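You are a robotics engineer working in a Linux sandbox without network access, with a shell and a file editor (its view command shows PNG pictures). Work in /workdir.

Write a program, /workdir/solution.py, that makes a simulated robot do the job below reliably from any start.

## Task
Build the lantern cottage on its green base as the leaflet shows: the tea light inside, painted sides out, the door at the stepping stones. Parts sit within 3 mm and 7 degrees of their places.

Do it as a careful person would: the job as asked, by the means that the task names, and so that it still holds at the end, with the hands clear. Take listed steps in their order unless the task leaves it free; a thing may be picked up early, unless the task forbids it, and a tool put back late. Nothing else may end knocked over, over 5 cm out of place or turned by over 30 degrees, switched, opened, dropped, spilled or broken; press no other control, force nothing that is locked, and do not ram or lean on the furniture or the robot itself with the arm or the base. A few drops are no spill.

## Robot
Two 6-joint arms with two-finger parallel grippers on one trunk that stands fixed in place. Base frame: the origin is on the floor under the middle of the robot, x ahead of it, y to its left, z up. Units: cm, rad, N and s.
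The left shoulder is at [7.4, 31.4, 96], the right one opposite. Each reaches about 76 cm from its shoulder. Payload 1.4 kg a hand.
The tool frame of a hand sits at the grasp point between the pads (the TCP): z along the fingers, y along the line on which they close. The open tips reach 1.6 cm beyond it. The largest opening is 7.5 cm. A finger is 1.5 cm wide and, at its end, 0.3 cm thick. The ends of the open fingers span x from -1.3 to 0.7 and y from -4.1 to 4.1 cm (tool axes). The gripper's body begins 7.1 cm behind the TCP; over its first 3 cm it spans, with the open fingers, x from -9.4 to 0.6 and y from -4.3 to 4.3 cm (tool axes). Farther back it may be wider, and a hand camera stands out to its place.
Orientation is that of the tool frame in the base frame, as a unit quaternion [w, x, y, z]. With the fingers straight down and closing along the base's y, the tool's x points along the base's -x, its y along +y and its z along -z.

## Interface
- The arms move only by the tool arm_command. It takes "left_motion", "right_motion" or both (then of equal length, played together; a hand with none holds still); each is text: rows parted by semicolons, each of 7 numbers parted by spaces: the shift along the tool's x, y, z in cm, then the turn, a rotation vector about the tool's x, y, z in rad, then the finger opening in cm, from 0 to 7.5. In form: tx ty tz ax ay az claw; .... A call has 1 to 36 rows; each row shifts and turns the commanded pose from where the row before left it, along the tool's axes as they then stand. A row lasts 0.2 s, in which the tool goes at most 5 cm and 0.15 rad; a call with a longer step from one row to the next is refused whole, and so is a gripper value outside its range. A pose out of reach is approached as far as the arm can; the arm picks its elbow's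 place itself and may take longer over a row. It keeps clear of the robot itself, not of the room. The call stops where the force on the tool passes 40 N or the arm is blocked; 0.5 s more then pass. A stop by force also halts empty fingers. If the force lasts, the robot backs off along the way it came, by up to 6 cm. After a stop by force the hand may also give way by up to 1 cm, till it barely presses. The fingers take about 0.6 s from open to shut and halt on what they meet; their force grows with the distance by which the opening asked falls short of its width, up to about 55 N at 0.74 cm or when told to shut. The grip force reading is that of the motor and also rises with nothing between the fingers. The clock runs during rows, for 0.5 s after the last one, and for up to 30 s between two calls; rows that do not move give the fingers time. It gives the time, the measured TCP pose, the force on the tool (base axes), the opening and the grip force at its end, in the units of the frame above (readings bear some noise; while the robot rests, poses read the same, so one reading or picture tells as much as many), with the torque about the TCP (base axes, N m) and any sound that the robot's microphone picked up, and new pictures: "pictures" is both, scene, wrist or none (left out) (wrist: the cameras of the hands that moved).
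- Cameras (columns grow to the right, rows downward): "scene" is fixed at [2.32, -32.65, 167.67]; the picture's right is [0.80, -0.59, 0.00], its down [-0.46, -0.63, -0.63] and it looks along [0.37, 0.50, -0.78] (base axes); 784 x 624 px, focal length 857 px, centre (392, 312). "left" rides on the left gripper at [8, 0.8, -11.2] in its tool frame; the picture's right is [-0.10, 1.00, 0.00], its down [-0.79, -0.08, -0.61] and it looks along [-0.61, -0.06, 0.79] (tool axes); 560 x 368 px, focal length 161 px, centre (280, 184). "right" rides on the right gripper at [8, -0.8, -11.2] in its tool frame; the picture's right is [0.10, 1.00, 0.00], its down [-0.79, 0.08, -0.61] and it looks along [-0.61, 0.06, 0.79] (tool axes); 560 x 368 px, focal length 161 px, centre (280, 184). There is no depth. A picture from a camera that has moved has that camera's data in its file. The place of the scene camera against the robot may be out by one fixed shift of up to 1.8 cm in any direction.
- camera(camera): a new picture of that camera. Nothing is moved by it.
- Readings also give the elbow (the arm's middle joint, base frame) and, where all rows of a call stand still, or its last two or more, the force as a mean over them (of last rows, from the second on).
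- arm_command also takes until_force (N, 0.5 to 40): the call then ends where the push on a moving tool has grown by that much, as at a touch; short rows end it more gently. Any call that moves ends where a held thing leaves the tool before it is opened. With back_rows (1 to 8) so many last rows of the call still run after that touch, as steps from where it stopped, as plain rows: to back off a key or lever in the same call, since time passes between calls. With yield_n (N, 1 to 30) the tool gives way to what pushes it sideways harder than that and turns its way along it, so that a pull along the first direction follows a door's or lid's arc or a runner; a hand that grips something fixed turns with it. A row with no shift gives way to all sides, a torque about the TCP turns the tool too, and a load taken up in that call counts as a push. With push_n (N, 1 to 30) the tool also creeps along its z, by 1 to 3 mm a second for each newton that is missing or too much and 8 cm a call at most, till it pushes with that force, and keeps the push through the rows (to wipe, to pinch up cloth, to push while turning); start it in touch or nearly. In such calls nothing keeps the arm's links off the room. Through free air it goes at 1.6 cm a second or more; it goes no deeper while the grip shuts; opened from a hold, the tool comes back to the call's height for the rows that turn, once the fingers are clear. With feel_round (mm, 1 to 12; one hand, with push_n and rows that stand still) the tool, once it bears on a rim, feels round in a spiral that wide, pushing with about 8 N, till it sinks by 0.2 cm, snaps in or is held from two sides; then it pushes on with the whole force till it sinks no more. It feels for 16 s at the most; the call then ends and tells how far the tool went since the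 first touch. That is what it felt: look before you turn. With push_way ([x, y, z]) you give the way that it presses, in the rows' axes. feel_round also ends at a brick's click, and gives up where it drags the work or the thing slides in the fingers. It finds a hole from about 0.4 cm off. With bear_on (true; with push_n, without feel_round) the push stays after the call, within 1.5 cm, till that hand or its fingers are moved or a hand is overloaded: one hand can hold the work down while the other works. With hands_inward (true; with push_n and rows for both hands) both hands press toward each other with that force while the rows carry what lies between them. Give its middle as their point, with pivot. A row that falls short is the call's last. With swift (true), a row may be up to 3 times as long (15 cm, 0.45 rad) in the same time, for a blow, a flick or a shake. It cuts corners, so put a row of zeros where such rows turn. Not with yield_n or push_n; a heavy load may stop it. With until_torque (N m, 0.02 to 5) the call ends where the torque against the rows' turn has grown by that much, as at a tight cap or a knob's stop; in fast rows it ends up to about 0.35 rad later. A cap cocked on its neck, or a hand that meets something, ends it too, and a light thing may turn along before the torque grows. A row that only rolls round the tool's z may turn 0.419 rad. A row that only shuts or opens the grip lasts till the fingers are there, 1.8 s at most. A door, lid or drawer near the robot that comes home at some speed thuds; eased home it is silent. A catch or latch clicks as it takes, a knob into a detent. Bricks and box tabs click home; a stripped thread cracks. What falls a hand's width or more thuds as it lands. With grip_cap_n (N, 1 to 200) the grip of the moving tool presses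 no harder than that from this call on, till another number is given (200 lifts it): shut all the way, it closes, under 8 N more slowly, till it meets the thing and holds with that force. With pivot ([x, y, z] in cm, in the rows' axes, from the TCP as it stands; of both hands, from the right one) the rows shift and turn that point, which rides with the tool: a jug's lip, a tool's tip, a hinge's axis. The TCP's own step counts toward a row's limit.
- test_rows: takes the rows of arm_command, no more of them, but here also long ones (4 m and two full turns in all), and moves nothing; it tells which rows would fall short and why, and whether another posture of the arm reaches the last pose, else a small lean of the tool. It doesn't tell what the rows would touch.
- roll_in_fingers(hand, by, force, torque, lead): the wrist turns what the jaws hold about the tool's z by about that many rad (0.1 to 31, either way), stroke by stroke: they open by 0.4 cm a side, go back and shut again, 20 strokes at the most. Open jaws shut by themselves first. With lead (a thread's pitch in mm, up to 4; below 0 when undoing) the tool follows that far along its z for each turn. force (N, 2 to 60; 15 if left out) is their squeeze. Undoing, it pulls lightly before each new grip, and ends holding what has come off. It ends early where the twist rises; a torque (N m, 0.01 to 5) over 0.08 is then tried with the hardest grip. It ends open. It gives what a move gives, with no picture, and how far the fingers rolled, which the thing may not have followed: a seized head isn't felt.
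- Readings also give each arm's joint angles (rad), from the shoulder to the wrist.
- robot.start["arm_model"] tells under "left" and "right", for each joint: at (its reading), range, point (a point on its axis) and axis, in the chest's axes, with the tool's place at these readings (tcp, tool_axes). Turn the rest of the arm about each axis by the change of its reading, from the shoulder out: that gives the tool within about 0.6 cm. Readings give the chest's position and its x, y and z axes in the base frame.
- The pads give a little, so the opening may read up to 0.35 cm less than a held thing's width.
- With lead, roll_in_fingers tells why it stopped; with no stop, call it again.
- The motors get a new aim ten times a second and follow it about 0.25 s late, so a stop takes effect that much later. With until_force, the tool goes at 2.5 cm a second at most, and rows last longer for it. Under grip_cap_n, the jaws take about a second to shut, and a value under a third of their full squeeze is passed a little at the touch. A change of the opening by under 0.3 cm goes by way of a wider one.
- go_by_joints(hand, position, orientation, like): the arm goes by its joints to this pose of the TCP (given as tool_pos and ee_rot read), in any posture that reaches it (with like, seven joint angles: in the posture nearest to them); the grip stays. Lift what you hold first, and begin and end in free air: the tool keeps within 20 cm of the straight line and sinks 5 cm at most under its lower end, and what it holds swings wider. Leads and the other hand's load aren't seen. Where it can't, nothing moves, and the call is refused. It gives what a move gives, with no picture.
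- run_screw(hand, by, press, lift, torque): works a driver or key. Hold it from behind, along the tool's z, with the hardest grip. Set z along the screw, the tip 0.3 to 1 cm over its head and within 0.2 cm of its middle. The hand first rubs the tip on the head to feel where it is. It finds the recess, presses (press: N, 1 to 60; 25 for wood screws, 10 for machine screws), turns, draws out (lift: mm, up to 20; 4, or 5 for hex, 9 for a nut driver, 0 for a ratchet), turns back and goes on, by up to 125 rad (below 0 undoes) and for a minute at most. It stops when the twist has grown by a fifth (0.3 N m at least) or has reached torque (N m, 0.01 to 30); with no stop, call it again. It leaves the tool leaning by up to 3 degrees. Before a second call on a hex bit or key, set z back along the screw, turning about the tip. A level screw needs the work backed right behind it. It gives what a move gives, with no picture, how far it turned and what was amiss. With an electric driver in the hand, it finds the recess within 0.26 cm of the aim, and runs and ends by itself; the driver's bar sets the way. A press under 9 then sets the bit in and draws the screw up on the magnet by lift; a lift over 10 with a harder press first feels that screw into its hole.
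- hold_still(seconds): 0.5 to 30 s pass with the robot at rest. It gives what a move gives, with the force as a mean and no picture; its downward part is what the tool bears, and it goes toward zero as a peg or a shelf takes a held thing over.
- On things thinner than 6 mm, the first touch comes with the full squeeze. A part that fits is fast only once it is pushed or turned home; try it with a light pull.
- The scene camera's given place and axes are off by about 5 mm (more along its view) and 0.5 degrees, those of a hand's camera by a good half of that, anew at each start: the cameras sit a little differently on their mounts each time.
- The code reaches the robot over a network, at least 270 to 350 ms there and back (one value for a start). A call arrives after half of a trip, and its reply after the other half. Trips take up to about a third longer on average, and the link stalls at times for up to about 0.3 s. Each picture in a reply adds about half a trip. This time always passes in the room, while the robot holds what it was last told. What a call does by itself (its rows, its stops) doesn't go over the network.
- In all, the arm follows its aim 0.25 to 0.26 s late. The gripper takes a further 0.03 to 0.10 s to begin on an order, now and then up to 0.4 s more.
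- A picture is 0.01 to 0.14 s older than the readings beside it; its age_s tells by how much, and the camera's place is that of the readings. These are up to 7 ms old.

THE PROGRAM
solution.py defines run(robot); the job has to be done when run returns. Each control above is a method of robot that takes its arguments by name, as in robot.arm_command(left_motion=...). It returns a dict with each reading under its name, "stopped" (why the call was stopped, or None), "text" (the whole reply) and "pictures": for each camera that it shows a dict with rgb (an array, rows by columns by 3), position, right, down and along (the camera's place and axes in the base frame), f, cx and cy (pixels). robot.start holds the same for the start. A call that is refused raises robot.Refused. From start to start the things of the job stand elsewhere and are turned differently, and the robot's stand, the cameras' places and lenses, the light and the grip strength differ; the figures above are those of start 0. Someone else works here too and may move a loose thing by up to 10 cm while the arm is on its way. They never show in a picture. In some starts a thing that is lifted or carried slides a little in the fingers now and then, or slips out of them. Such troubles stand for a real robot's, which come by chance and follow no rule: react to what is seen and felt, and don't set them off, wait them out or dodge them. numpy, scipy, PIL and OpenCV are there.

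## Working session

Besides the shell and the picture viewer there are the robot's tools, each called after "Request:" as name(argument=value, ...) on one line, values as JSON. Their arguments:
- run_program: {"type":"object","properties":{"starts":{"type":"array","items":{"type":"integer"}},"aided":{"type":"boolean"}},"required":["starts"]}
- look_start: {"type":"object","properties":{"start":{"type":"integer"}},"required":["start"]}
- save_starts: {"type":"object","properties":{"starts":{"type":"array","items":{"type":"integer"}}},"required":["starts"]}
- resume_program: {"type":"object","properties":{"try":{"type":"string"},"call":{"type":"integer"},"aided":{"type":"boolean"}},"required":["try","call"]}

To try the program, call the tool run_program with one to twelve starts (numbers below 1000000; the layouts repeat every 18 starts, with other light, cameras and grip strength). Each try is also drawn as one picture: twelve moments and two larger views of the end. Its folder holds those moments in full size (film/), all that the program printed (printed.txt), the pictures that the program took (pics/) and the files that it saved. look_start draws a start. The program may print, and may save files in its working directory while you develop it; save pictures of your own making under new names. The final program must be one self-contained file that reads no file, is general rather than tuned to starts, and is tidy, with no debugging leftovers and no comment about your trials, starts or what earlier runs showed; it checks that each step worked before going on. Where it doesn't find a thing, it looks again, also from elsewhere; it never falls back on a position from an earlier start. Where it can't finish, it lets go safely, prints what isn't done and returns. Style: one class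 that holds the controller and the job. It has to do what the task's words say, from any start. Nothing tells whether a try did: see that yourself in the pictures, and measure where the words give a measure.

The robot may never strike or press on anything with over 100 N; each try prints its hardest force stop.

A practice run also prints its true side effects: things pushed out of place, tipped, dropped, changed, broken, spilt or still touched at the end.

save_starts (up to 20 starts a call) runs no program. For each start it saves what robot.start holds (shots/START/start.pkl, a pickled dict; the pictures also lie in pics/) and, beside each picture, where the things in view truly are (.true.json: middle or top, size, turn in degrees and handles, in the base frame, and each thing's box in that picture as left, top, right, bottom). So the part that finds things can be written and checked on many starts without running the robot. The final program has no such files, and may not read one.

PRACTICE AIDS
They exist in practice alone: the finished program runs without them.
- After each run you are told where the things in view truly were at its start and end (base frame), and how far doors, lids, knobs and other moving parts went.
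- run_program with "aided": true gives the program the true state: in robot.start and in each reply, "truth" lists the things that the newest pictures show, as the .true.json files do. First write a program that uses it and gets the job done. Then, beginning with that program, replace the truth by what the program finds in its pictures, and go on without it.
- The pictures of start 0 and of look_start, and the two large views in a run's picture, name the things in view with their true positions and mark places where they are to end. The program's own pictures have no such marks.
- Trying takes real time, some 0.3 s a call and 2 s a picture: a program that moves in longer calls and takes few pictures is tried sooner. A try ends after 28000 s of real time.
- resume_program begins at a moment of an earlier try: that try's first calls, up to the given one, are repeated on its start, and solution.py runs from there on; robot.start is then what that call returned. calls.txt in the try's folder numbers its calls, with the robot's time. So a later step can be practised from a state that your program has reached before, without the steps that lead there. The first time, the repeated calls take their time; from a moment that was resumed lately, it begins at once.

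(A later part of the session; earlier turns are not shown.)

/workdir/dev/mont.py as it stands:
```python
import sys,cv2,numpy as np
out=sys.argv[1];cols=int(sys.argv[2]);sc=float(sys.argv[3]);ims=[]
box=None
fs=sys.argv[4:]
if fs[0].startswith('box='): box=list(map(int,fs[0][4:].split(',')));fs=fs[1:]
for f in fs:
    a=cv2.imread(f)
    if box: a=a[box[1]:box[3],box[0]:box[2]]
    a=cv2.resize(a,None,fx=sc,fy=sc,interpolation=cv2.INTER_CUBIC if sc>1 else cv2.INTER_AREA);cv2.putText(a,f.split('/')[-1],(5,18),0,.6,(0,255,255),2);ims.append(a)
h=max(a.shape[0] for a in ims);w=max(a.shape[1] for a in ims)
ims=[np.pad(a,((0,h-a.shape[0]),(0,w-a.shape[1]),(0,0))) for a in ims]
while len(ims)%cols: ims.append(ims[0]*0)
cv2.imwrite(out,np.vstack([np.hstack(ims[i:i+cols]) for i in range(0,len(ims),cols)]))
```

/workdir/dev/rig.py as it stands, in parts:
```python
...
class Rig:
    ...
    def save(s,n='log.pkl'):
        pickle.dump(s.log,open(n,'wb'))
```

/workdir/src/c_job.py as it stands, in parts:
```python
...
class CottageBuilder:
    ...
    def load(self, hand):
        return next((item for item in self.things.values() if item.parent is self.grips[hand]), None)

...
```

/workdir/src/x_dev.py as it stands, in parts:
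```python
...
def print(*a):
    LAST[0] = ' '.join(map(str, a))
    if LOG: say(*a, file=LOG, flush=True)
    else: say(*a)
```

View /workdir/tmp/m.png

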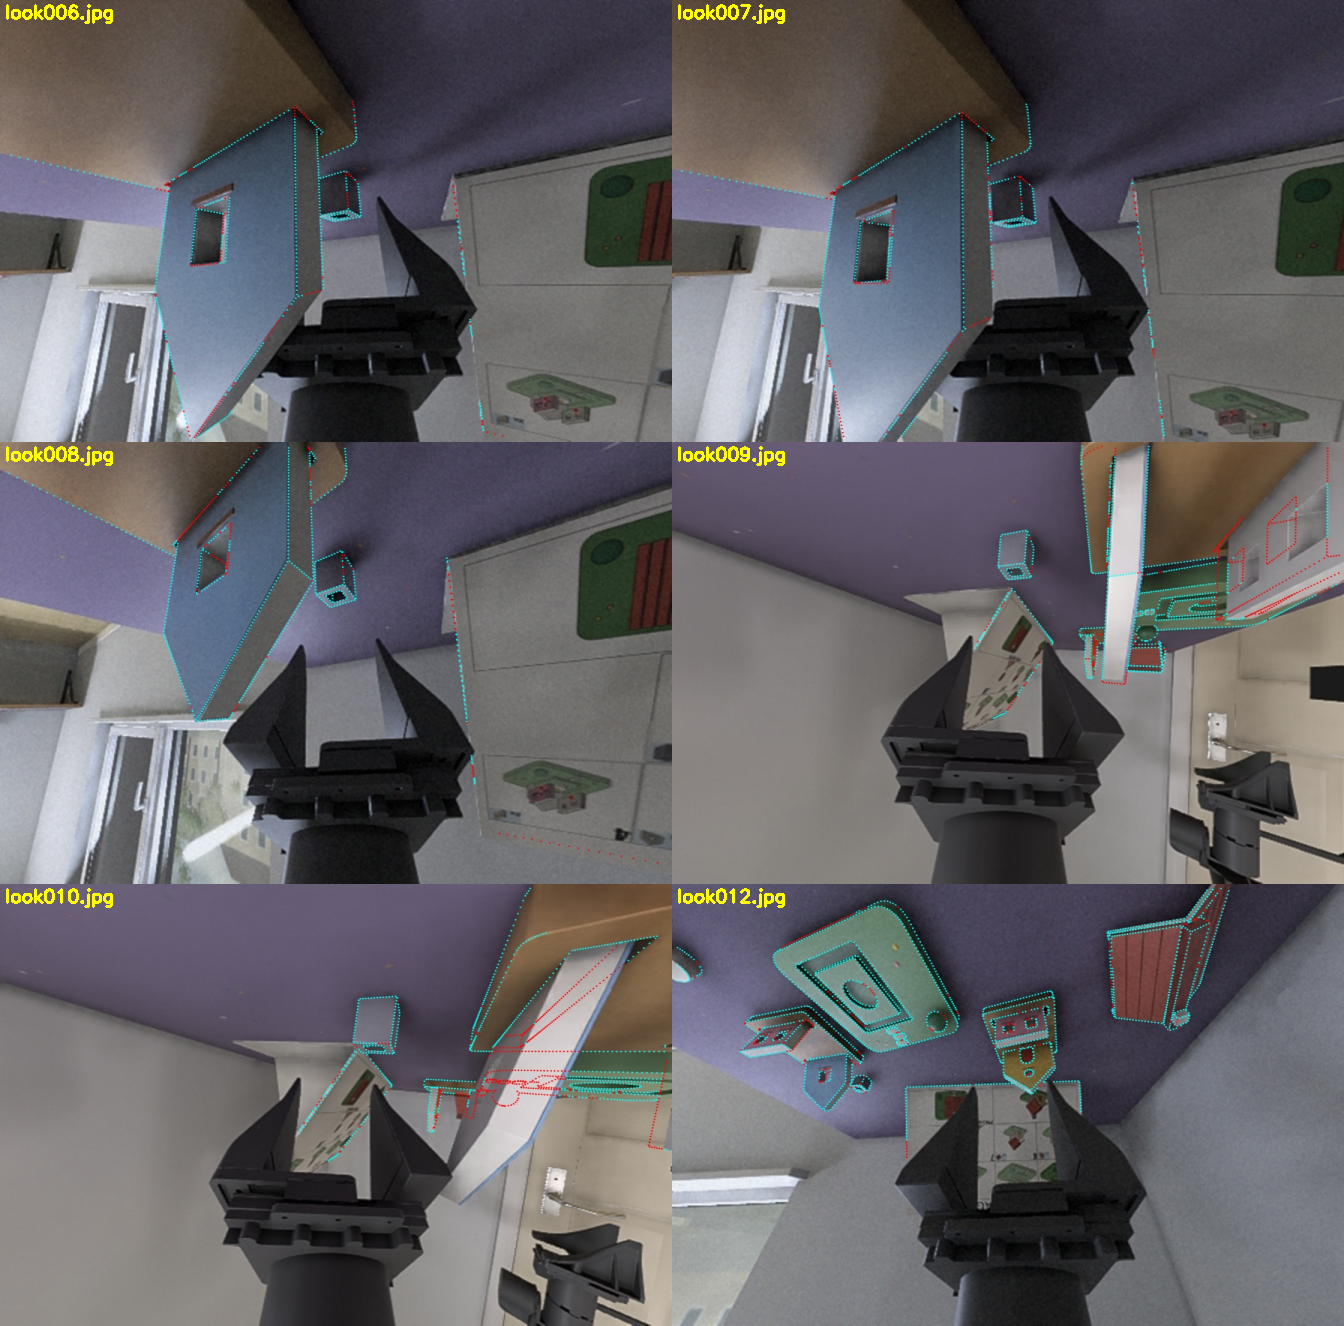

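```bash
cd /workdir && R=runs/013_start0; python dev/mont.py tmp/m.png 2 0.6 $R/look023.jpg $R/look024.jpg $R/look029.jpg $R/look033.jpg $R/look035.jpg $R/look039.jpg; python - <<'E'
import pickle
log=pickle.load(open('/workdir/runs/013_start0/log.pkl','rb'))
for i in range(16,30):
    n,kw,r=log[i]
    print(i,n,r.get('left_gripper_width'),r.get('right_gripper_width'),r.get('left_wrist_force'),r.get('right_wrist_force'),[ (t['name'][:6],t['centre'],t.get('yaw'),t.get('tilt')) for t in r.get('truth',[]) if 'chim' in t['name'] or 'window' in t['name']])
E
grep -h "plan chimney\|width 2\|width 3.0" runs/013_start*/dev.txt | cut -c1-120
```

```text
16 arm_command 5.5 7.5 [-1.4, 1.3, 0.4] [2.3, -0.3, -0.2] [('window', [54.5, -2.1, 80.0], -87.0, 0), ('chimne', [62.2, -0.5, 75.4], 0.0, 0)]
17 camera None None None None [('window', [54.5, -2.1, 80.0], -87.0, 0), ('chimne', [62.2, -0.5, 75.4], 0.0, 0)]
18 arm_command 2.83 7.5 [5.3, -2.6, 0.7] [0.5, -0.8, -0.6] [('window', [54.5, -2.1, 80.0], -87.0, 0), ('chimne', [62.2, -0.6, 75.4], -3.0, 0)]
19 arm_command 5.33 7.5 [0.3, -0.3, 0.9] [0.6, 0.5, 1.6] [('window', [54.5, -2.1, 80.0], -87.0, 0), ('chimne', [62.2, -0.6, 75.4], -3.0, 0)]
20 arm_command 5.33 7.5 [5.5, -3.4, 0.6] [0.7, -0.9, -0.4] [('window', [54.5, -2.1, 80.0], -87.0, 0), ('chimne', [62.2, -0.6, 75.4], -3.0, 0)]
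21 camera None None None None [('window', [54.5, -2.1, 80.0], -87.0, 0), ('chimne', [62.2, -0.6, 75.4], -3.0, 0)]
22 arm_command 5.33 7.5 [-0.1, -0.2, -0.2] [0.7, -0.6, -0.5] [('window', [54.5, -2.1, 80.0], -87.0, 0), ('chimne', [62.2, -0.6, 75.4], -3.0, 0)]
23 arm_command 5.33 5.5 [0.5, 0.2, 0.8] [1.6, 0.5, 0.5] [('window', [54.5, -2.1, 80.0], -87.0, 0), ('chimne', [62.2, -0.6, 75.4], -3.0, 0)]
24 camera None None None None [('window', [54.5, -2.1, 80.0], -87.0, 0), ('chimne', [62.2, -0.6, 75.4], -3.0, 0)]
25 arm_command 5.33 5.48 [1.9, 0.4, 1.0] [-1.0, -2.9, 6.2] [('window', [55.7, -1.3, 80.0], -85.0, 13), ('chimne', [62.2, -0.6, 75.4], -3.0, 0)]
26 camera None None None None [('window', [55.7, -1.3, 80.0], -85.0, 13), ('chimne', [62.2, -0.6, 75.4], -3.0, 0)]
27 arm_command 5.33 5.47 [0.9, 0.7, -0.3] [0.3, -2.5, 5.2] [('window', [55.8, -1.2, 79.9], -85.0, 15), ('chimne', [62.2, -0.6, 75.4], -3.0, 0)]
28 camera None None None None [('window', [55.8, -1.2, 79.9], -85.0, 15), ('chimne', [62.2, -0.6, 75.4], -3.0, 0)]
29 arm_command 5.33 5.5 [0.5, 0.5, 0.6] [2.7, -0.8, 0.8] [('window', [56.4, -1.2, 79.8], -85.0, 23), ('chimne', [62.2, -0.6, 75.4], -3.0, 0)]
 plan chimney left 15.3 way None give [  0.   0. -24.] grasp [0.  0.  2.4] [ 0.64  0.   -0.77] 1.2s
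 plan chimney right 15.4 way None give [  0.   0. -24.] grasp [0.  0.  2.4] [ 0.    0.77 -0.64] 1.7s
 plan chimney left 145.9 way None give [  0.   0. -12.] grasp [0.  0.  2.4] [ 0.77  0.   -0.64] 1.8s
 plan chimney right 4.0 way 12 give [ 0.  0. 12.] grasp [0.  0.  2.4] [ 0.64  0.   -0.77] 0.5s
   width 2.26
 plan chimney right 0.2 way 12 give [0. 0. 0.] grasp [0.07 0.01 2.59] [ 0.64 -0.   -0.77] 0.0s
 plan chimney left 2.4 way 5 give [0. 0. 0.] grasp [0.  0.  2.4] [ 0.77  0.   -0.64] 0.2s
   width 2.24
 plan chimney left 0.0 way 5 give [0. 0. 0.] grasp [0.21 0.02 2.58] [ 0.78  0.   -0.63] 0.0s
 plan chimney right 1.8 way 3 give [0. 0. 0.] grasp [0.  0.  2.4] [-0.   -0.64 -0.77] 0.5s
   width 2.23
 plan chimney right 1.3 way 13 give [0. 0. 0.] grasp [-0.01 -0.03  2.46] [ 0.   -0.64 -0.77] 0.0s
 plan chimney right 1.0 way 8 give [0. 0. 0.] grasp [0.  0.  2.4] [ 0.64  0.   -0.77] 0.3s
   width 2.21
 plan chimney right 0.2 way 9 give [0. 0. 0.] grasp [0.13 0.01 2.41] [ 0.65 -0.   -0.76] 0.0s
 plan chimney right 6.7 way None give [0. 0. 0.] grasp [0.  0.  2.4] [ 0.64  0.   -0.77] 1.7s
   width 2.18
 plan chimney right 5.9 way None give [0. 0. 0.] grasp [0.25 0.01 2.42] [ 0.64  0.   -0.77] 0.8s
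 plan chimney left 0.7 way 5 give [0. 0. 0.] grasp [0.  0.  2.4] [ 0.64  0.   -0.77] 0.2s
   width 2.22
 plan chimney left 0.0 way 5 give [0. 0. 0.] grasp [0.21 0.02 2.46] [ 0.65  0.   -0.76] 0.0s
 plan chimney right 1.0 way 1 give [0. 0. 0.] grasp [0.  0.  2.4] [ 0.64  0.   -0.77] 0.6s
   width 2.24
 plan chimney right 0.2 way 1 give [0. 0. 0.] grasp [-0.12 -0.02  2.43] [ 0.64 -0.   -0.77] 0.0s
 plan chimney right 6.8 way None give [0. 0. 0.] grasp [0.  0.  2.4] [ 0.17  0.   -0.98] 1.5s
   width 2.26
 plan chimney right 6.0 way None give [0. 0. 0.] grasp [ 0.3  -0.05  2.62] [ 0.18 -0.   -0.98] 1.0s
 plan chimney left 0.9 way 5 give [0. 0. 0.] grasp [0.  0.  2.4] [-0.   -0.5  -0.87] 0.4s
   width 2.26
 plan chimney left 1.0 way 1 give [0. 0. 0.] grasp [0.01 0.46 2.13] [-0.   -0.5  -0.87] 0.0s
```

View /workdir/tmp/m.png

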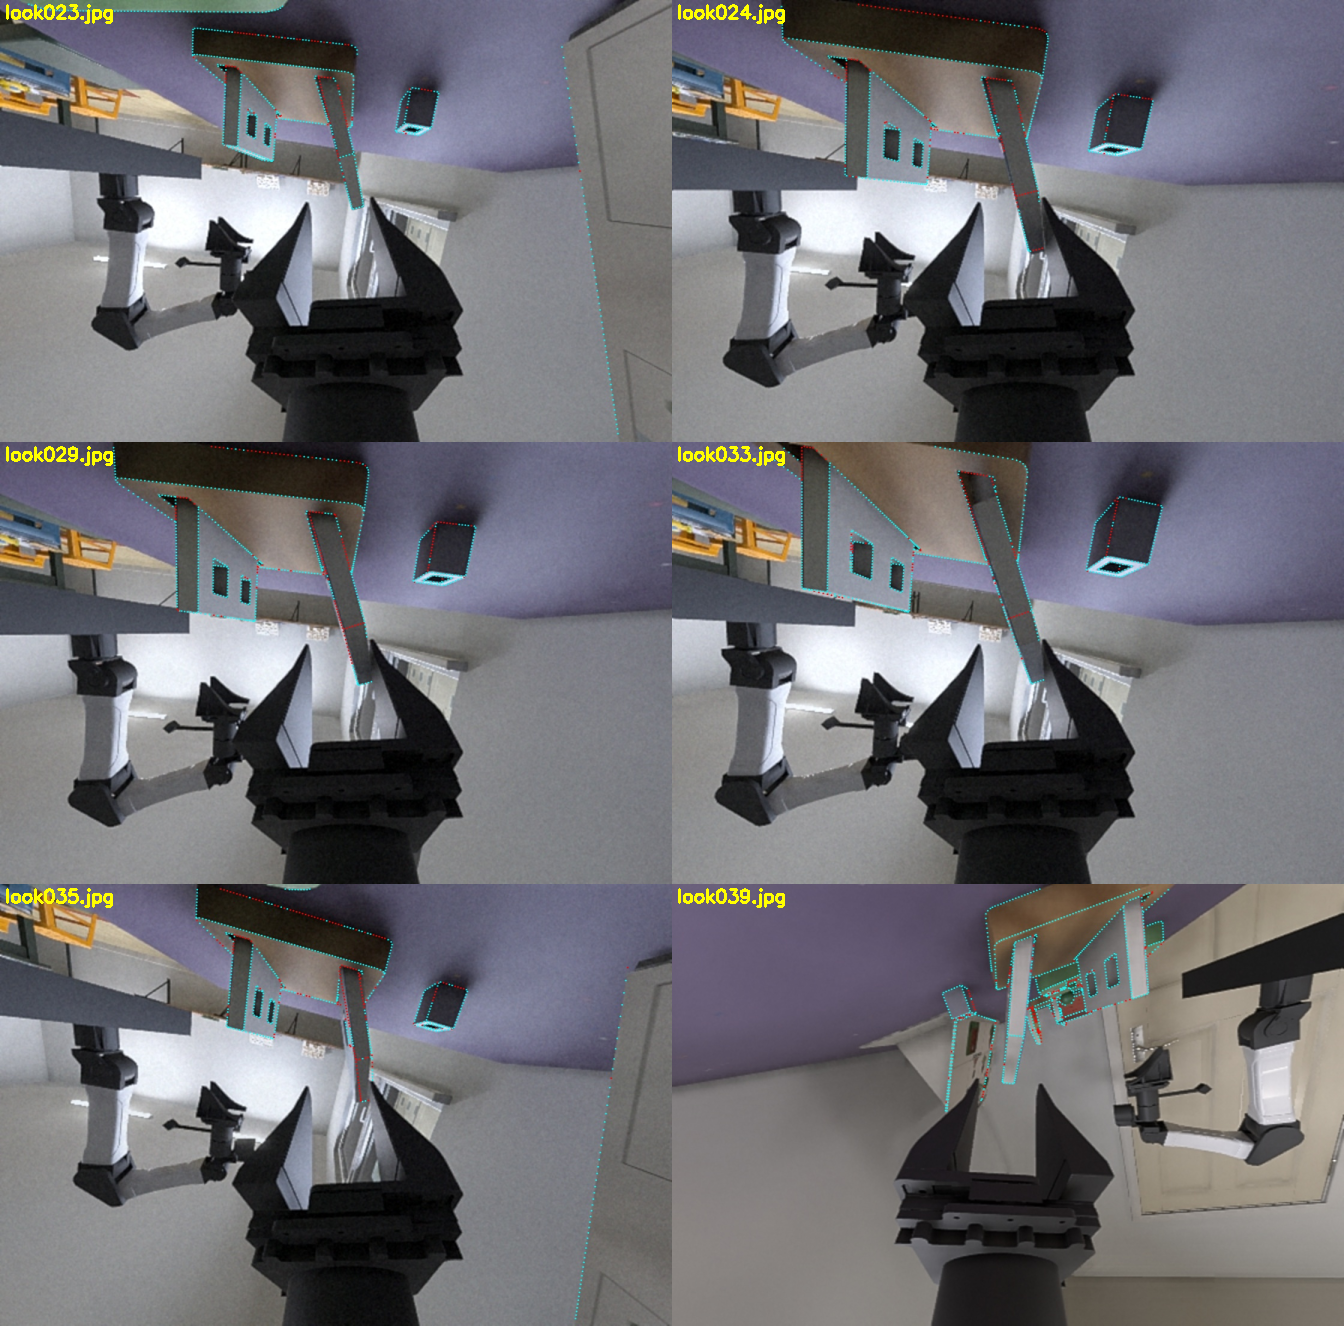

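```bash
cd /workdir && ls runs/013_start0/film | head -20; sed -n '/^def hand_model/,/^def table_top/p' src/a_core.py | head -80; grep -n "def arm_balls" -A22 src/a_core.py
```

```text
00_0s.png
01_26s.png
02_66s.png
03_97s.png
04_126s.png
05_166s.png
06_201s.png
07_255s.png
08_306s.png
09_389s.png
10_457s.png
11_560s.png
def hand_model(opening):
    solids = [upright(box(10.1, 8.6, -4.35), -9.4, -5.9, "dark", drawn=False),
              upright(ring(3, -4.4, 0, 8), -20, -9.4, "dark", drawn=False)]
    for s in (-1, 1):
        rings = [[(x, s * (opening / 2 + y), z) for x, y in ((0.6, inner), (0.6, outer), (back, outer), (back, inner))]
                 for z, back, inner, outer in FINGER]
        solids += [loft(rings[k:k + 2], "dark") for k in range(3)]
        solids.append(upright(box(10.1, 2.1, -4.35, s * (opening / 2 + 1.45)), -6.8, -4.9, "dark", drawn=False))
    return model(*solids)


def hand_balls(opening):
    """Balls (x, y, z, radius) that fill the gripper and its camera."""
    balls = [(x, y, -7.6, 1.9) for x in (-7.8, -5.6, -3.3, -1.1) for y in (-2.7, -0.9, 0.9, 2.7)]
    balls += [(-4.4, 0, z, 3.5) for z in (-11, -14, -17)] + [(9, 0, -12, 2.6), (5, 0, -13, 1.6), (1.5, 0, -13, 1.6)]
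    for z in (1.3, 0.6, -0.3, -1.3, -2.4, -3.6, -5.0):
        back, inner, outer = (np.interp(-z, -FINGER[:, 0], FINGER[:, k]) for k in (1, 2, 3))
        radius = (outer - inner) / 2
        for x in np.linspace(back + radius, 0.6 - radius, 2 + int(-back / 1.4)):
            balls += [(x, s * (opening / 2 + inner + radius), z, radius) for s in (-1, 1)]
    return np.array(balls + [(-8.3, s * (opening / 2 + 1.4), -5.9, 1.2) for s in (-1, 1)])


def arm_balls(hand, joints):
    """The middles and radii of balls on the wrist, its motor and the forearm."""
    elbow, pitch, _, _ = links(hand, joints)
    wrist = carry(pitch, np.array([(0, 0, 0), (0, 0, -7.4), (5.8, 0, -6.8)]))
    forearm = wrist[..., :1, :] + np.linspace(0.25, 1, 4)[:, None] * (elbow - pitch)[..., None, :3, 3]
    return np.concatenate([wrist, forearm], -2), np.r_[4.2, 4.2, 3.9, [4.5] * 4]


def distance(shape, pose, points, reach):
    """How far points are from a model at least; only those within reach are told exactly."""
    local = (points - pose[:3, 3]) @ pose[:3, :3]
    gap = size(local - shape.middle) - shape.radius
    near = gap < reach
    if shape is MODELS["leaflet"]:
        sheet = shape.solids[0]
        gap[near] = (local[near] @ sheet.normals.T - sheet.levels).max(-1)
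    else:
        gap[near] = ((local[near] @ HULL_WAYS.T)[:, None] - shape.hulls).max(-1).min(-1)
    return gap
301:def arm_balls(hand, joints):
302-    """The middles and radii of balls on the wrist, its motor and the forearm."""
303-    elbow, pitch, _, _ = links(hand, joints)
304-    wrist = carry(pitch, np.array([(0, 0, 0), (0, 0, -7.4), (5.8, 0, -6.8)]))
305-    forearm = wrist[..., :1, :] + np.linspace(0.25, 1, 4)[:, None] * (elbow - pitch)[..., None, :3, 3]
306-    return np.concatenate([wrist, forearm], -2), np.r_[4.2, 4.2, 3.9, [4.5] * 4]
307-
308-
309-def distance(shape, pose, points, reach):
310-    """How far points are from a model at least; only those within reach are told exactly."""
311-    local = (points - pose[:3, 3]) @ pose[:3, :3]
312-    gap = size(local - shape.middle) - shape.radius
313-    near = gap < reach
314-    if shape is MODELS["leaflet"]:
315-        sheet = shape.solids[0]
316-        gap[near] = (local[near] @ sheet.normals.T - sheet.levels).max(-1)
317-    else:
318-        gap[near] = ((local[near] @ HULL_WAYS.T)[:, None] - shape.hulls).max(-1).min(-1)
319-    return gap
```

```bash
cd /workdir && python - <<'E'
import pickle,cv2,numpy as np
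from PIL import Image
im=Image.open('runs/013_start0/film/03_97s.png'); print(im.size)
im.resize((im.width*3//2,im.height*3//2),Image.LANCZOS).save('tmp/m.png')
log=pickle.load(open('/workdir/runs/013_start0/log.pkl','rb'))
for i in (23,25,27): 
    r=log[i][2]; print(r['right_tool_pos'],r['right_ee_rot'],r['right_joint angles'],r['right_elbow'],r['right_moment'])
E
```

```text
(640, 400)
[61.01, -3.21, 85.21] [0.361, -0.433, 0.784, 0.258] [0.323, 1.0, 0.0, 1.054, 0.347, 0.962, -0.445] [28.99, -22.29, 110.3] [-0.01, 0.03, -0.01]
[64.02, -1.11, 81.24] [0.402, -0.434, 0.762, 0.263] [0.335, 1.176, 0.0, 0.932, 0.187, 0.949, -0.412] [30.92, -21.29, 106.21] [-0.09, 0.39, 0.19]
[64.19, -1.14, 81.05] [0.403, -0.442, 0.758, 0.26] [0.335, 1.19, 0.0, 0.908, 0.201, 0.948, -0.435] [30.99, -21.3, 105.79] [-0.04, 0.43, 0.18]
```

View /workdir/tmp/m.png

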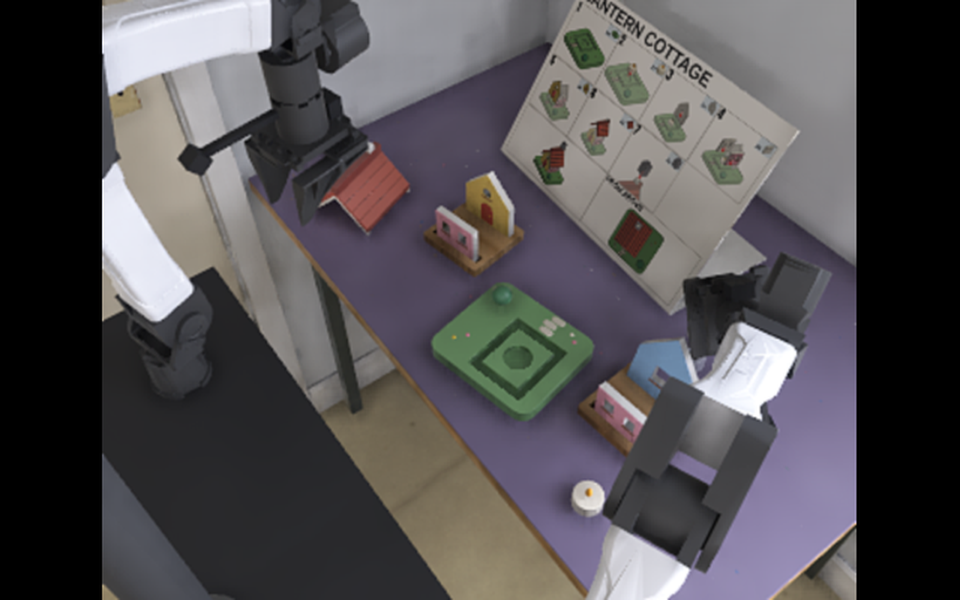

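```bash
cd /workdir && grep -n "PICK\|PLACE \|RESULT" runs/013_start1/dev.txt | sed -n 7,26p | cut -c1-80 | tr '\n' ';'; echo; python tmp/v.py 013_start1 36 82 gervt | cut -c1-170
```

```text
52:PICK window gable right c56;60:PLACE window gable right way None c66;66:RESULT window gable table;69:PICK window gable right c77;77:PLACE window gable right way 4 c87;88:RESULT window gable held;91:PLACE window gable right way 10 c101;98:RESULT window gable held;101:PLACE window gable right way 5 c111;108:RESULT window gable held;111:PLACE window gable right way None c121;118:RESULT window gable table;121:PICK window gable right c132;129:PLACE window gable right way 3 c141;140:RESULT window gable held;143:PLACE window gable right way 4 c156;153:RESULT window gable seated;159:PICK second wall left c170;167:PLACE second wall left way 0 c180;177:RESULT second wall held;
 36 c84 WG 102 .62
   fresh [0.02 0.00 -0.11 0.00 -0.17 0.00]
 37 c87 g[.23 -.01 -.12 0.1 0.4 -0.2] e[-.01 .09 -.32 -0.0] WG 81 .64
   width 1.16
PLACE WG right way 4 c87
   SLID [0.14 0.00 1.08 0.00 0.86 0.00]
 38 c90 g[.38 .09 .96 0.7 1.3 0.1] e[-.01 -.30 1.1 -0.8] r[-.37 -1.2 2.2 -10.1 -1.4 -3.0] WG 115 .90
 39 c92 g[.38 .09 .96 0.7 1.4 0.1] e[.07 -.26 1.1 -0.8] r[-.59 -.37 1.1 -9.0 -2.5 -1.8] WG 114 .91
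 40 c94 g[.38 .09 .96 0.7 1.4 0.1] e[.04 -.26 1.2 -0.8] r[-.61 -.44 .84 -9.6 -3.1 -1.5] leaflet 17 .62, WG 116 .92
 41 c96 g[.36 .10 .97 0.7 1.2 0.1] e[.05 -.34 1.2 -0.8] r[.25 .35 .55 -10.7 -4.1 -1.8] WG 106 .89
   caught True looks 1
 42 c99 g[.36 .10 .97 0.7 1.1 0.2] e[-.08 -.04 .97 -0.6] r[-.08 -.24 .56 -5.1 -0.6 -0.1] WG 104 .90
   sunk False
  T (59.7 2.2 81.6 79 6 76 87.3)
 43 c101 g[.38 .09 .96 0.8 1.3 0.1] e[-.04 -.11 .96 -0.6] r[-.04 -.33 4.0 -5.4 -0.4 -0.1] WG 120 .89
RESULT WG held
  T (59.7 2.2 85 79 7 79.4 90.7)
PLACE WG right way 10 c101
 44 c103 g[.38 .09 .95 0.7 1.4 0.2] e[.18 -.31 .95 0.1] r[-1.1 -1.5 4.3 -10.4 3.3 1.5] WG 118 .87
 45 c105 g[.38 .09 .95 0.7 1.3 0.2] e[.15 -.26 1.0 0.1] r[-.91 -.67 1.8 -9.7 3.1 1.8] WG 118 .87
 46 c107 g[.38 .10 .95 0.7 1.3 0.2] e[.14 -.30 1.0 0.1] r[-.74 -.63 .98 -10.1 3.4 1.6] WG 118 .87
 47 c109 g[.39 .10 .97 0.7 1.3 0.1] e[.19 -.21 .93 0.2] r[.47 .56 .07 -10.2 3.5 1.9] WG 122 .85
   caught False looks 1
 48 c111 g[.37 .10 .95 0.8 1.6 0.1] e[.22 -.29 .94 0.2] r[.42 .59 3.4 -10.0 3.9 2.0] WG 120 .87
RESULT WG held
  T (58.6 3.3 84.7 81 9 79.4 90.1)
PLACE WG right way 5 c111
 49 c113 g[.38 .10 .97 0.7 1.3 0.1] e[.01 -.20 1.2 -0.8] r[-1.4 -1.1 3.6 -9.6 -3.4 -1.6] WG 118 .90
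 50 c115 g[.38 .10 .96 0.7 1.4 0.1] e[.07 -.30 1.2 -0.8] r[-.89 -.97 1.9 -10.2 -3.2 -1.7] WG 119 .91
 51 c117 g[.38 .10 .96 0.7 1.4 0.2] e[.06 -.20 1.2 -0.8] r[-.56 -.53 .99 -10.2 -3.4 -1.9] WG 117 .90
 52 c119 g[.36 .10 .97 0.7 1.2 0.2] e[.03 -.31 1.2 -0.8] r[.27 .51 .55 -10.1 -3.9 -1.6] WG 109 .90
   caught False looks 1
 53 c121 g[.38 .10 .96 0.8 1.3 0.1] e[.10 -.22 1.2 -0.9] r[.26 .47 4.2 -10.3 -3.8 -1.6] WG 114 .91
RESULT WG held
  T (58.4 1.8 85.5 78 13 79.6 91.4)
PLACE WG right way None c121
 54 c123 g[.38 .09 .96 0.6 1.3 0.2] e[-.09 .11 .78 -0.5] r[-.21 -.04 3.9 0.6 0.7 1.3] WG 111 .81
 55 c125 g[.38 .09 .96 0.6 1.3 0.2] e[-.04 .10 .85 -0.6] r[.03 .22 1.7 0.6 0.2 0.0] WG 116 .77
 56 c127 g[.38 .09 .95 0.7 1.3 0.2] e[-.07 .03 .83 -0.6] r[.03 .04 .76 0.3 0.1 -0.2] WG 119 .80
 57 c129 g[.35 .10 .96 0.6 1.1 0.2] e[-.10 .03 .82 -0.6] r[.04 .02 -.11 0.2 -0.2 0.2] WG 109 .80
   find chimney (13,) {} none
 58 c132 LOST chimney
RESULT WG table
  T (41.7 -18.2 79.3 -37 0 74 84.6)
PICK WG right c132
 59 c134 LOST chimney
 60 c136 LOST chimney
 61 c138 LOST chimney
   fresh [-0.01 0.00 -0.03 0.00 0.24 0.00]
 62 c141 g[.11 .07 -.00 0.4 0.3 0.4] e[-.07 .05 .15 -0.0] WG 121 .75 LOST chimney
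   width 1.16
PLACE WG right way 3 c141
 63 c143 g[.13 .06 .03 0.4 0.1 0.5] e[.03 -.28 .50 -0.2] r[-1.2 -.60 3.5 -9.9 -3.1 -2.6] WG 119 .83 LOST chimney
 64 c145 g[.13 .06 .02 0.3 0.1 0.5] e[-.03 -.31 .42 -0.2] r[-.68 -.54 1.6 -9.5 -3.1 -1.9] WG 117 .84 LOST chimney
 65 c147 g[.13 .05 .03 0.4 0.1 0.5] e[.03 -.30 .41 -0.3] r[-.40 -.39 .79 -9.7 -3.1 -2.0] WG 119 .83, roof 21 .61 LOST chimney
 66 c149 g[.13 .05 .03 0.4 0.1 0.5] e[.06 -.24 .41 -0.2] r[-.54 -.65 1.4 -10.1 -3.2 -1.8] WG 118 .84 LOST chimney
 67 c151 g[.09 .06 .04 0.4 -0.1 0.5] e[.03 -.29 .50 -0.4] r[-.15 .07 .51 -11.4 -4.8 -1.4] WG 110 .84 LOST chimney
   caught True looks 1
 68 c154 g[.12 .05 -.00 0.3 0.2 0.3] e[-.09 -.02 .19 -0.1] r[.18 -.30 .78 -1.2 -0.3 -0.0] WG 116 .85 LOST chimney
   sunk False
  T (60.1 2.5 81.3 78 1 76 86.7)
 69 c156 g[.13 .05 -.00 0.4 0.2 0.2] e[-.06 .02 .22 -0.1] r[.16 -.38 4.1 -1.6 -0.4 -0.0] WG 118 .85 LOST chimney
RESULT WG held
  T (60.2 2.5 84.7 78 1 79.4 90.1)
PLACE WG right way 4 c156
 70 c158 g[.13 .05 .03 0.4 0.1 0.4] e[.04 -.31 .44 -0.3] r[-1.2 -1.4 3.8 -9.7 -3.3 -2.0] WG 116 .84 LOST chimney
 71 c160 g[.12 .05 .01 0.5 0.3 0.4] e[-.01 -.25 .37 -0.2] r[-.47 -.52 1.4 -9.6 -2.3 -1.9] WG 117 .84 LOST chimney
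 72 c162 g[.13 .05 .03 0.5 0.1 0.4] e[-.02 -.32 .44 -0.3] r[-.67 -.40 1.0 -10.0 -3.5 -1.8] WG 117 .84 LOST chimney
 73 c164 g[.11 .05 .03 0.5 -0.0 0.3] e[.04 -.29 .47 -0.3] r[-.07 .20 .62 -11.1 -4.4 -1.4] WG 114 .83 LOST chimney
   caught True looks 1
 74 c167 g[.06 .05 .03 0.4 -0.2 0.4] e[-.11 -.11 .27 -0.1] r[-.15 .00 .21 -4.3 -0.8 -0.2] leaflet 15 .65, WG 102 .85 LOST chimney
   sunk True
  T (59.6 2.8 80.8 78 4 75.4 86.2)
RESULT WG seated
  T (60 2.8 80.5 78 0 75.2 85.8)
PICK W2 left c170
 77 c175 leaflet 12 .60
 78 c177 leaflet 13 .59
   fresh [-0.01 0.00 0.01 0.00 -0.02 0.00]
 79 c180 g[.07 -.02 -.01 -0.1 0.2 -0.0] e[.10 .01 -.04 -0.1] W2 71 .92
   width 1.16
PLACE W2 left way 0 c180
 80 c182 g[.15 -.03 .00 -0.3 -0.0 0.1] e[.05 .02 -.32 -0.6] r[-1.6 -1.3 3.9 9.7 0.1 -0.8] W2 61 .65
 81 c184 g[.17 .02 .01 -0.1 0.2 0.2] e[.16 .02 -.35 -0.6] r[-1.5 -.99 1.7 10.1 0.1 -0.5] W2 53 .72
 82 c186 g[.15 .00 -.01 -0.2 0.3 0.1] e[.08 .02 -.37 -0.5] r[-.55 -.33 1.4 9.7 0.8 0.1] W2 55 .59
```

```bash
cd /workdir && R=runs/013_start1; python dev/mont.py tmp/m.png 2 0.6 $R/look036.jpg $R/look037.jpg $R/look038.jpg $R/look042.jpg $R/look057.jpg $R/look065.jpg
```

```text
(no output)
```

View /workdir/tmp/m.png

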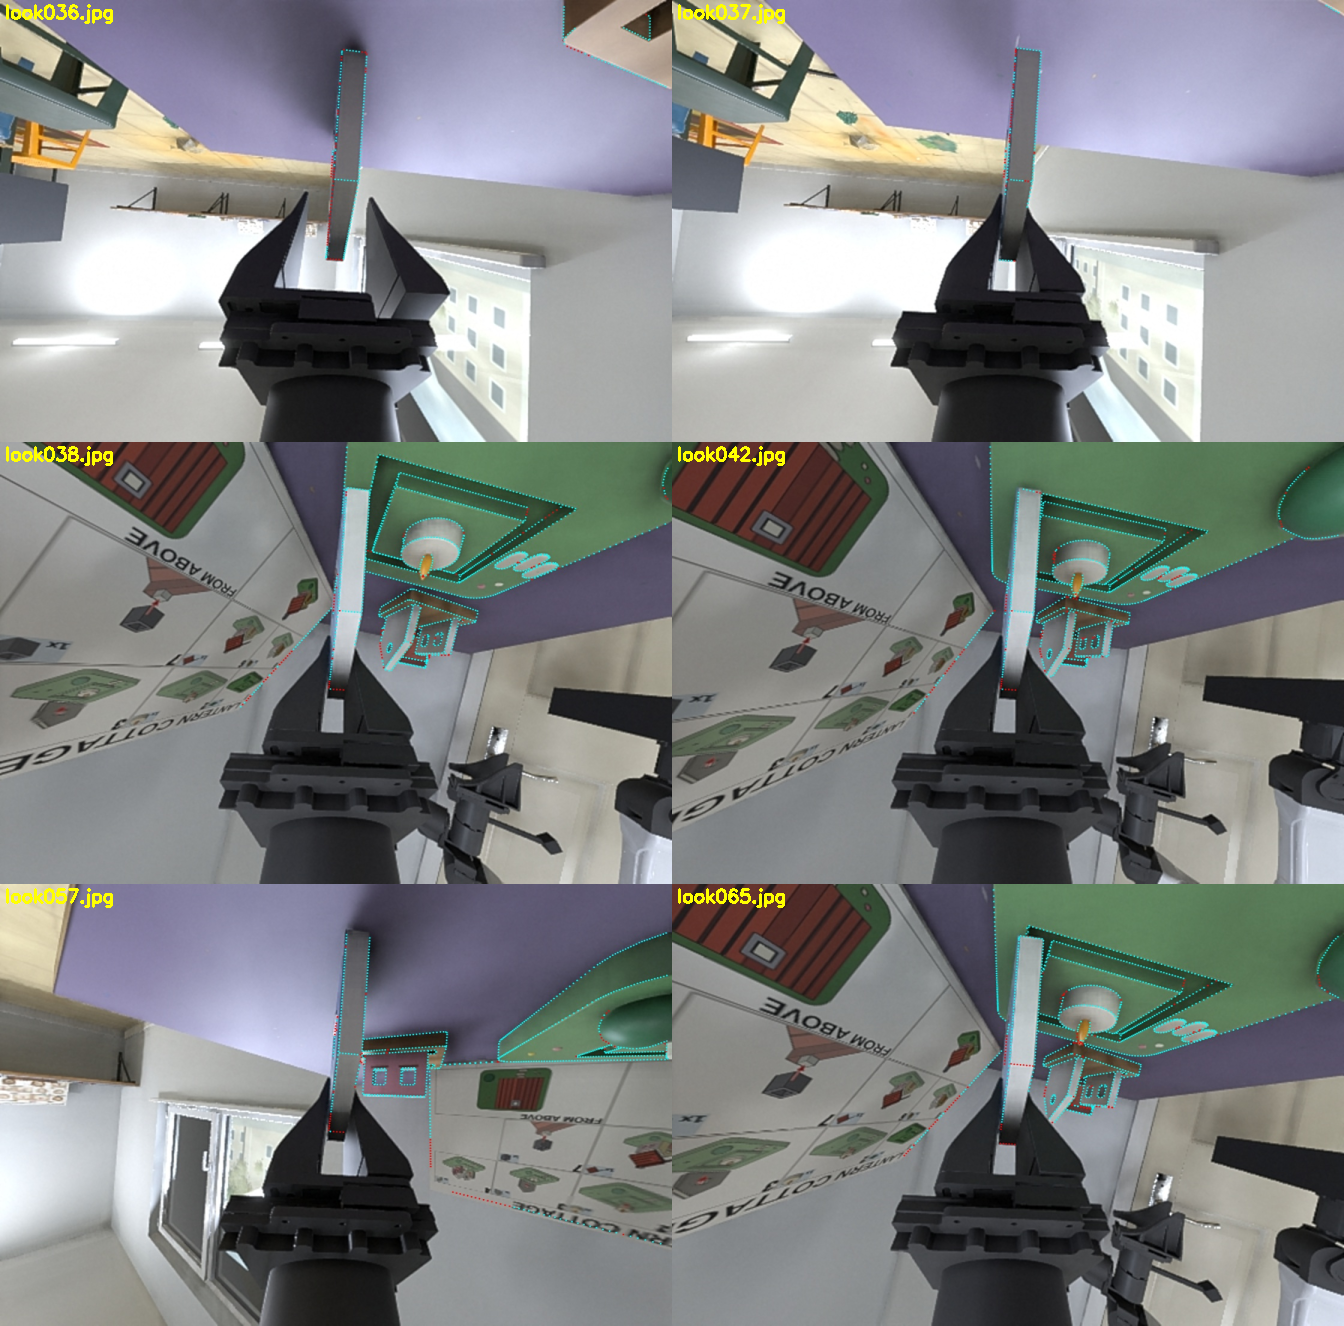

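```bash
cd /workdir && sed -n 1,250p src/b_vision.py
```

```text
# ---------------------------------------------------------------- frames and views

def frame(name, pose, parent=None, shape=None, **more):
    """Something with an uncertain pose, which may ride on a parent and may have a solid model."""
    return Record(name=name, pose=pose, prior=pose, cov=None, parent=parent, shape=shape, lost=False, **more)


def expect(item, pose, cov):
    """Sets where a frame is thought to be, and how surely, in its parent's axes."""
    axes = np.kron(np.eye(2), pose[:3, :3])
    item.pose = item.prior = pose
    item.cov = axes.T @ cov @ axes


def lineage(item):
    return [item] + (lineage(item.parent) if item.parent else [])


def where(item):
    return where(item.parent) @ item.pose if item.parent else item.pose


def rides_on(item, carrier):
    return any(link is carrier for link in lineage(item))


def missing(item):
    return any(link.lost for link in lineage(item))


def view_of(picture, camera, **more):
    return Record(camera=camera, image=picture["rgb"].astype(np.float32), likeness=None, focal=picture["f"],
                  centre=np.array([picture["cx"], picture["cy"]]) - 0.5,
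                  limits=np.array(picture["rgb"].shape[1::-1]), **more)


def altered(record, **changes):
    return Record(**{**vars(record), **changes})


def project(view, points):
    return points[..., :2] / np.maximum(points[..., 2:], 1e-3) * view.focal + view.centre


def rays(view, pixels):
    ways = np.c_[(pixels - view.centre) / view.focal, np.ones(len(pixels))]
    return ways / size(ways)[:, None]


def sample(image, pixels):
    grid = pixels.astype(np.float32).reshape(len(pixels), -1, 2)
    found = cv2.remap(image, grid[..., 0], grid[..., 1], cv2.INTER_LINEAR, borderMode=cv2.BORDER_REPLICATE)
    return found.reshape(pixels.shape[:-1] + image.shape[2:])


def toward(origin, ways, middle, radius):
    """Which rays pass through a ball."""
    gap = middle - origin
    outside = gap @ gap - radius**2
    return np.nonzero(ways @ gap > np.sqrt(outside))[0] if outside > 0 else np.arange(len(ways))


def passage(solid, origin, ways, grow=0.0):
    """Where rays enter and leave a convex solid, and by which faces."""
    slope = ways @ solid.normals.T
    slope[np.abs(slope) < 1e-9] = 1e-9
    depth = (solid.levels + grow - solid.normals @ origin) / slope
    enter, leave = np.where(slope < 0, depth, -1e9), np.where(slope > 0, depth, 1e9)
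    return enter.max(1), leave.min(1), enter.argmax(1), leave.argmin(1)


def on_table(view, pixels):
    camera = where(view.camera)
    ways = rays(view, pixels) @ camera[:3, :3].T
    return camera[:2, 3] + ways[:, :2] * (TABLE - camera[2, 3]) / np.minimum(ways[:, 2:], -0.01)


def inside(outline, points):
    """How far points lie inside a convex outline that runs anticlockwise."""
    run = np.roll(outline, -1, 0) - outline
    normals = run[:, ::-1] * (-1, 1) / size(run)[:, None]
    return (points @ normals.T - (outline * normals).sum(1)).min(-1)


def cast(view, pixels):
    """What the models show at these pixels: depth, normal, paint and the body's number."""
    camera = where(view.camera)
    ways = rays(view, pixels)
    fall = -ways @ camera[2, :3]
    depth = np.where(fall > 0.05, (camera[2, 3] - TABLE) / np.maximum(fall, 0.05), 1e4)
    normal = np.tile([0.0, 0.0, 1.0], (len(ways), 1))
    paint = np.where(inside(view.table, on_table(view, pixels)) > 0, PAINT["table"], PAINT["any"])
    owner = np.full(len(ways), -1)
    for number, body in enumerate(view.bodies):
        pose = where(body)
        local = inverse(pose) @ camera
        origin, local_ways = local[:3, 3], ways @ local[:3, :3].T
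        near = toward(origin, local_ways, body.shape.middle, body.shape.radius)
        for solid in body.shape.solids if len(near) else ():
            hit = near[toward(origin, local_ways[near], solid.middle, solid.radius)]
            if not len(hit):
                continue
            enter, leave, face, _ = passage(solid, origin, local_ways[hit])
            normals, paints = solid.normals[face], solid.paints[face]
            for cut in solid.cuts:
                start, end, _, inner = passage(cut, origin, local_ways[hit], 1e-3)
                hollow = (start <= enter) & (enter < end)
                enter = np.where(hollow, end, enter)
                normals[hollow], paints[hollow] = -cut.normals[inner[hollow]], cut.paints[inner[hollow]]
            first = (0 < enter) & (enter < leave) & (enter < depth[hit])
            hit = hit[first]
            depth[hit], paint[hit], owner[hit] = enter[first], paints[first], number
            normal[hit] = normals[first] @ pose[:3, :3].T
    return depth, normal, paint, owner


def keep(marks, which):
    return Record(**{name: values[which] for name, values in vars(marks).items()})


def edge_marks(view, names, gap):
    """Points on the visible edges of the named bodies, with the paints on their two sides."""
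    to_camera = inverse(where(view.camera))
    rows = []
    for number, body in enumerate(view.bodies):
        if body.name not in names:
            continue
        shape, pose = body.shape, to_camera @ where(body)
        front = np.einsum("ekj,ej->ek", shape.flanks, inverse(pose)[:3, 3] - shape.edges[:, 0]) > 0
        ends = carry(pose, shape.edges)
        run = np.diff(project(view, ends), axis=1)[:, 0]
        length = size(run)
        shown = (~shape.smooth | (front[:, 0] != front[:, 1])) & (ends[..., 2].min(1) > 1) & (length > 0.7)
        count = np.where(shown, np.clip(np.round(length / gap), 1, 60), 0).astype(int)
        edge = np.repeat(np.arange(len(count)), count)
        part = (np.arange(len(edge)) - np.repeat(np.cumsum(count) - count, count) + 0.5) / count[edge]
        point = shape.edges[edge, 0] + part[:, None] * (shape.edges[edge, 1] - shape.edges[edge, 0])
        seen = carry(pose, point)
        rows.append((np.full(len(edge), number), point, project(view, seen), size(seen),
                     run[edge, ::-1] * (-1, 1) / length[edge, None], np.minimum(length[edge] / count[edge] / gap, 1)))
    if not rows:
        return None
    marks = Record(**dict(zip(("body", "point", "pixel", "depth", "across", "weight"), map(np.concatenate, zip(*rows)))))
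    marks = keep(marks, ((marks.pixel > 3) & (marks.pixel < view.limits - 4)).all(1))
    marks = keep(marks, cast(view, marks.pixel)[0] > marks.depth - 0.04)
    beside = marks.pixel[:, None] + np.array([-2, -0.5, 0.5, 2])[:, None] * marks.across[:, None]
    depth, normal, paint, owner = (found.reshape((-1, 4) + found.shape[1:])
                                   for found in cast(view, beside.reshape(-1, 2)))
    change = (paint[:, 1:] != paint[:, :-1]) | ((normal[:, 1:] * normal[:, :-1]).sum(-1) < 0.8)
    own = (owner == marks.body[:, None]) & (np.abs(depth / marks.depth[:, None] - 1) < 0.005 + 6 / view.focal)
    robot = np.array([body.name.startswith(tuple(SIDE)) for body in view.bodies] + [False])
    marks.paint = paint
    marks.weight *= np.where(change[:, 0] | change[:, 2], 0.25, 1)
    marks.sure = np.where((paint == PAINT["any"]).any(1), 0.25, 1)
    marks = keep(marks, change[:, 1] & own[:, 1:3].any(1) & (robot[marks.body] | ~robot[owner].any(1)))
    return marks if len(marks.body) else None


def tone(colour):
    """Log colour as red and blue against green, and brightness."""
    level = np.log(np.maximum(colour, 0) + 8.0)
    return np.stack([level[..., 0] - level[..., 1], level[..., 2] - level[..., 1], level.mean(-1)], -1)


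TONES = tone(np.array(list(COLOURS.values()), float))


def mismatch(found, paint):
    """How unlike a paint a tone is; gloss may wash its colour out."""
    hue, wanted = found[..., :2], TONES[paint][..., :2]
    strength = np.clip((hue * wanted).sum(-1) / ((wanted**2).sum(-1) + 1e-4), 0.55, 1.35)
    miss = ((hue - strength[..., None] * wanted)**2).sum(-1) / 0.11**2 + ((found[..., 2] - TONES[paint][..., 2]) / 0.6)**2
    return np.where(paint == PAINT["any"], 3.0, miss)


def match_edges(view, marks, reach):
    """Gives each mark its three likeliest edges in the picture, within reach pixels."""
    places = np.arange(-reach - 2, reach + 2.01, 0.5)
    line = marks.pixel[:, None] + places[:, None] * marks.across[:, None]
    along = marks.across[:, None, ::-1] * (1, -1)
    colour = sum(sample(view.image, line + side * along) for side in (-0.9, 0, 0.9)) / 3
    slope = size(2 * (colour[:, 5:-3] - colour[:, 3:-5]) + colour[:, 6:-2] - colour[:, 2:-6]) / 4
    before, after = tone((colour[:, :-8] + colour[:, 1:-7]) / 2), tone((colour[:, 8:] + colour[:, 7:-1]) / 2)
    paint = marks.paint[:, :, None]
    quality = slope**2 / (slope**2 + 25)
    for found, near, far in ((before, 1, 0), (after, 2, 3)):
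        quality *= 0.1 + np.exp(-np.minimum(mismatch(found, paint[:, near]), mismatch(found, paint[:, far])) / 4)
    jump, wanted = after - before, TONES[paint[:, 2]] - TONES[paint[:, 1]]
    contrast = (jump**2 * (0.6, 0.6, 3)).sum(-1)
    expected = (wanted**2 * (1, 1, 0.15)).sum(-1) + 0.02
    agreement = np.clip(2.5 * (jump * wanted * (1, 1, 0.15)).sum(-1) / expected, 0.02, 1)
    quality *= contrast / (contrast + 0.06) * (agreement + (1 - agreement) * 0.02 / expected)
    quality[:, [0, -1]] = 0
    quality[:, 1:-1] *= (slope[:, 1:-1] > slope[:, :-2]) & (slope[:, 1:-1] >= slope[:, 2:])
    best = np.clip(np.argsort(-quality, 1)[:, :3], 1, slope.shape[1] - 2)
    left, top, right = (np.take_along_axis(slope, best + k, 1) for k in (-1, 0, 1))
    marks.found = places[4 + best] + np.clip((left - right) / np.minimum(4 * (left - 2 * top + right), -1e-6), -0.25, 0.25)
    marks.quality = np.take_along_axis(quality, best, 1)
    return marks


def edge_errors(view, marks, columns, blur):
    """The marks' distances from their edges, their weights, and how the frames would change them."""
    camera = where(view.camera)
    poses = np.array([where(body) for body in view.bodies])[marks.body]
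    points = carry(poses, marks.point[:, None])[:, 0]
    seen = carry(inverse(camera), points)
    gaps = ((project(view, seen) - marks.pixel) * marks.across).sum(1)[:, None] - marks.found
    belief = marks.quality * np.exp(-0.5 * (gaps / blur)**2)
    total = belief.sum(1)
    marks.hit = marks.weight * total / (total + 0.04)
    pull = np.c_[marks.across, -(marks.across * seen[:, :2]).sum(1) / seen[:, 2]] * view.focal / seen[:, 2:]
    pull = pull @ camera[:3, :3].T
    slopes = np.zeros((len(points), 6 * len(columns)))
    movers = [(item, marks.body == number, 1) for number in np.unique(marks.body) for item in lineage(view.bodies[number])]
    for item, rows, sign in movers + [(item, slice(None), -1) for item in lineage(view.camera)]:
        if id(item) in columns:
            pose = where(item)
            local = pull[rows] @ pose[:3, :3]
            slopes[rows, columns[id(item)]] += sign * np.c_[local, np.cross(carry(inverse(pose), points[rows]), local)]
    return (belief * gaps).sum(1) / (total + 1e-12), marks.hit, slopes


# Stages of a fit: how far to search for edges, and the blurs with which they are weighed, in pixels.
FINE = ((4, (2, 1.2, 0.8)), (2.5, (0.7, 0.6)))
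NEAR = ((10, (5, 3.5, 2.5)),) + FINE
WIDE = ((25, (15, 10, 7, 5)), (18, (7, 5))) + NEAR


def fit(views, free, bodies, stages):
    """Moves the free frames so that the bodies' edges lie on those in the pictures.

    Returns for each body's name the length of edge in view and the share of it that was found.
    """
    names = [body.name for body in bodies]
    columns = {id(item): slice(6 * i, 6 * i + 6) for i, item in enumerate(free)}
    priors = np.array([item.prior for item in free])
    stiffness = block_diag(*[np.linalg.inv(item.cov) for item in free])
    for reach, blurs in stages:
        marked = [(view, edge_marks(view, names, 2.5 if reach < 5 else 4)) for view in views]
        marked = [(view, match_edges(view, marks, reach)) for view, marks in marked if marks]
        for blur in np.repeat(blurs, 2):
            normal = stiffness.copy()
            pull = stiffness @ between(priors, np.array([item.pose for item in free])).ravel()
            for view, marks in marked:
                errors, weights, slopes = edge_errors(view, marks, columns, blur)
                weighted = slopes.T * weights / max(blur, 0.9)**2
                normal += weighted @ slopes
```

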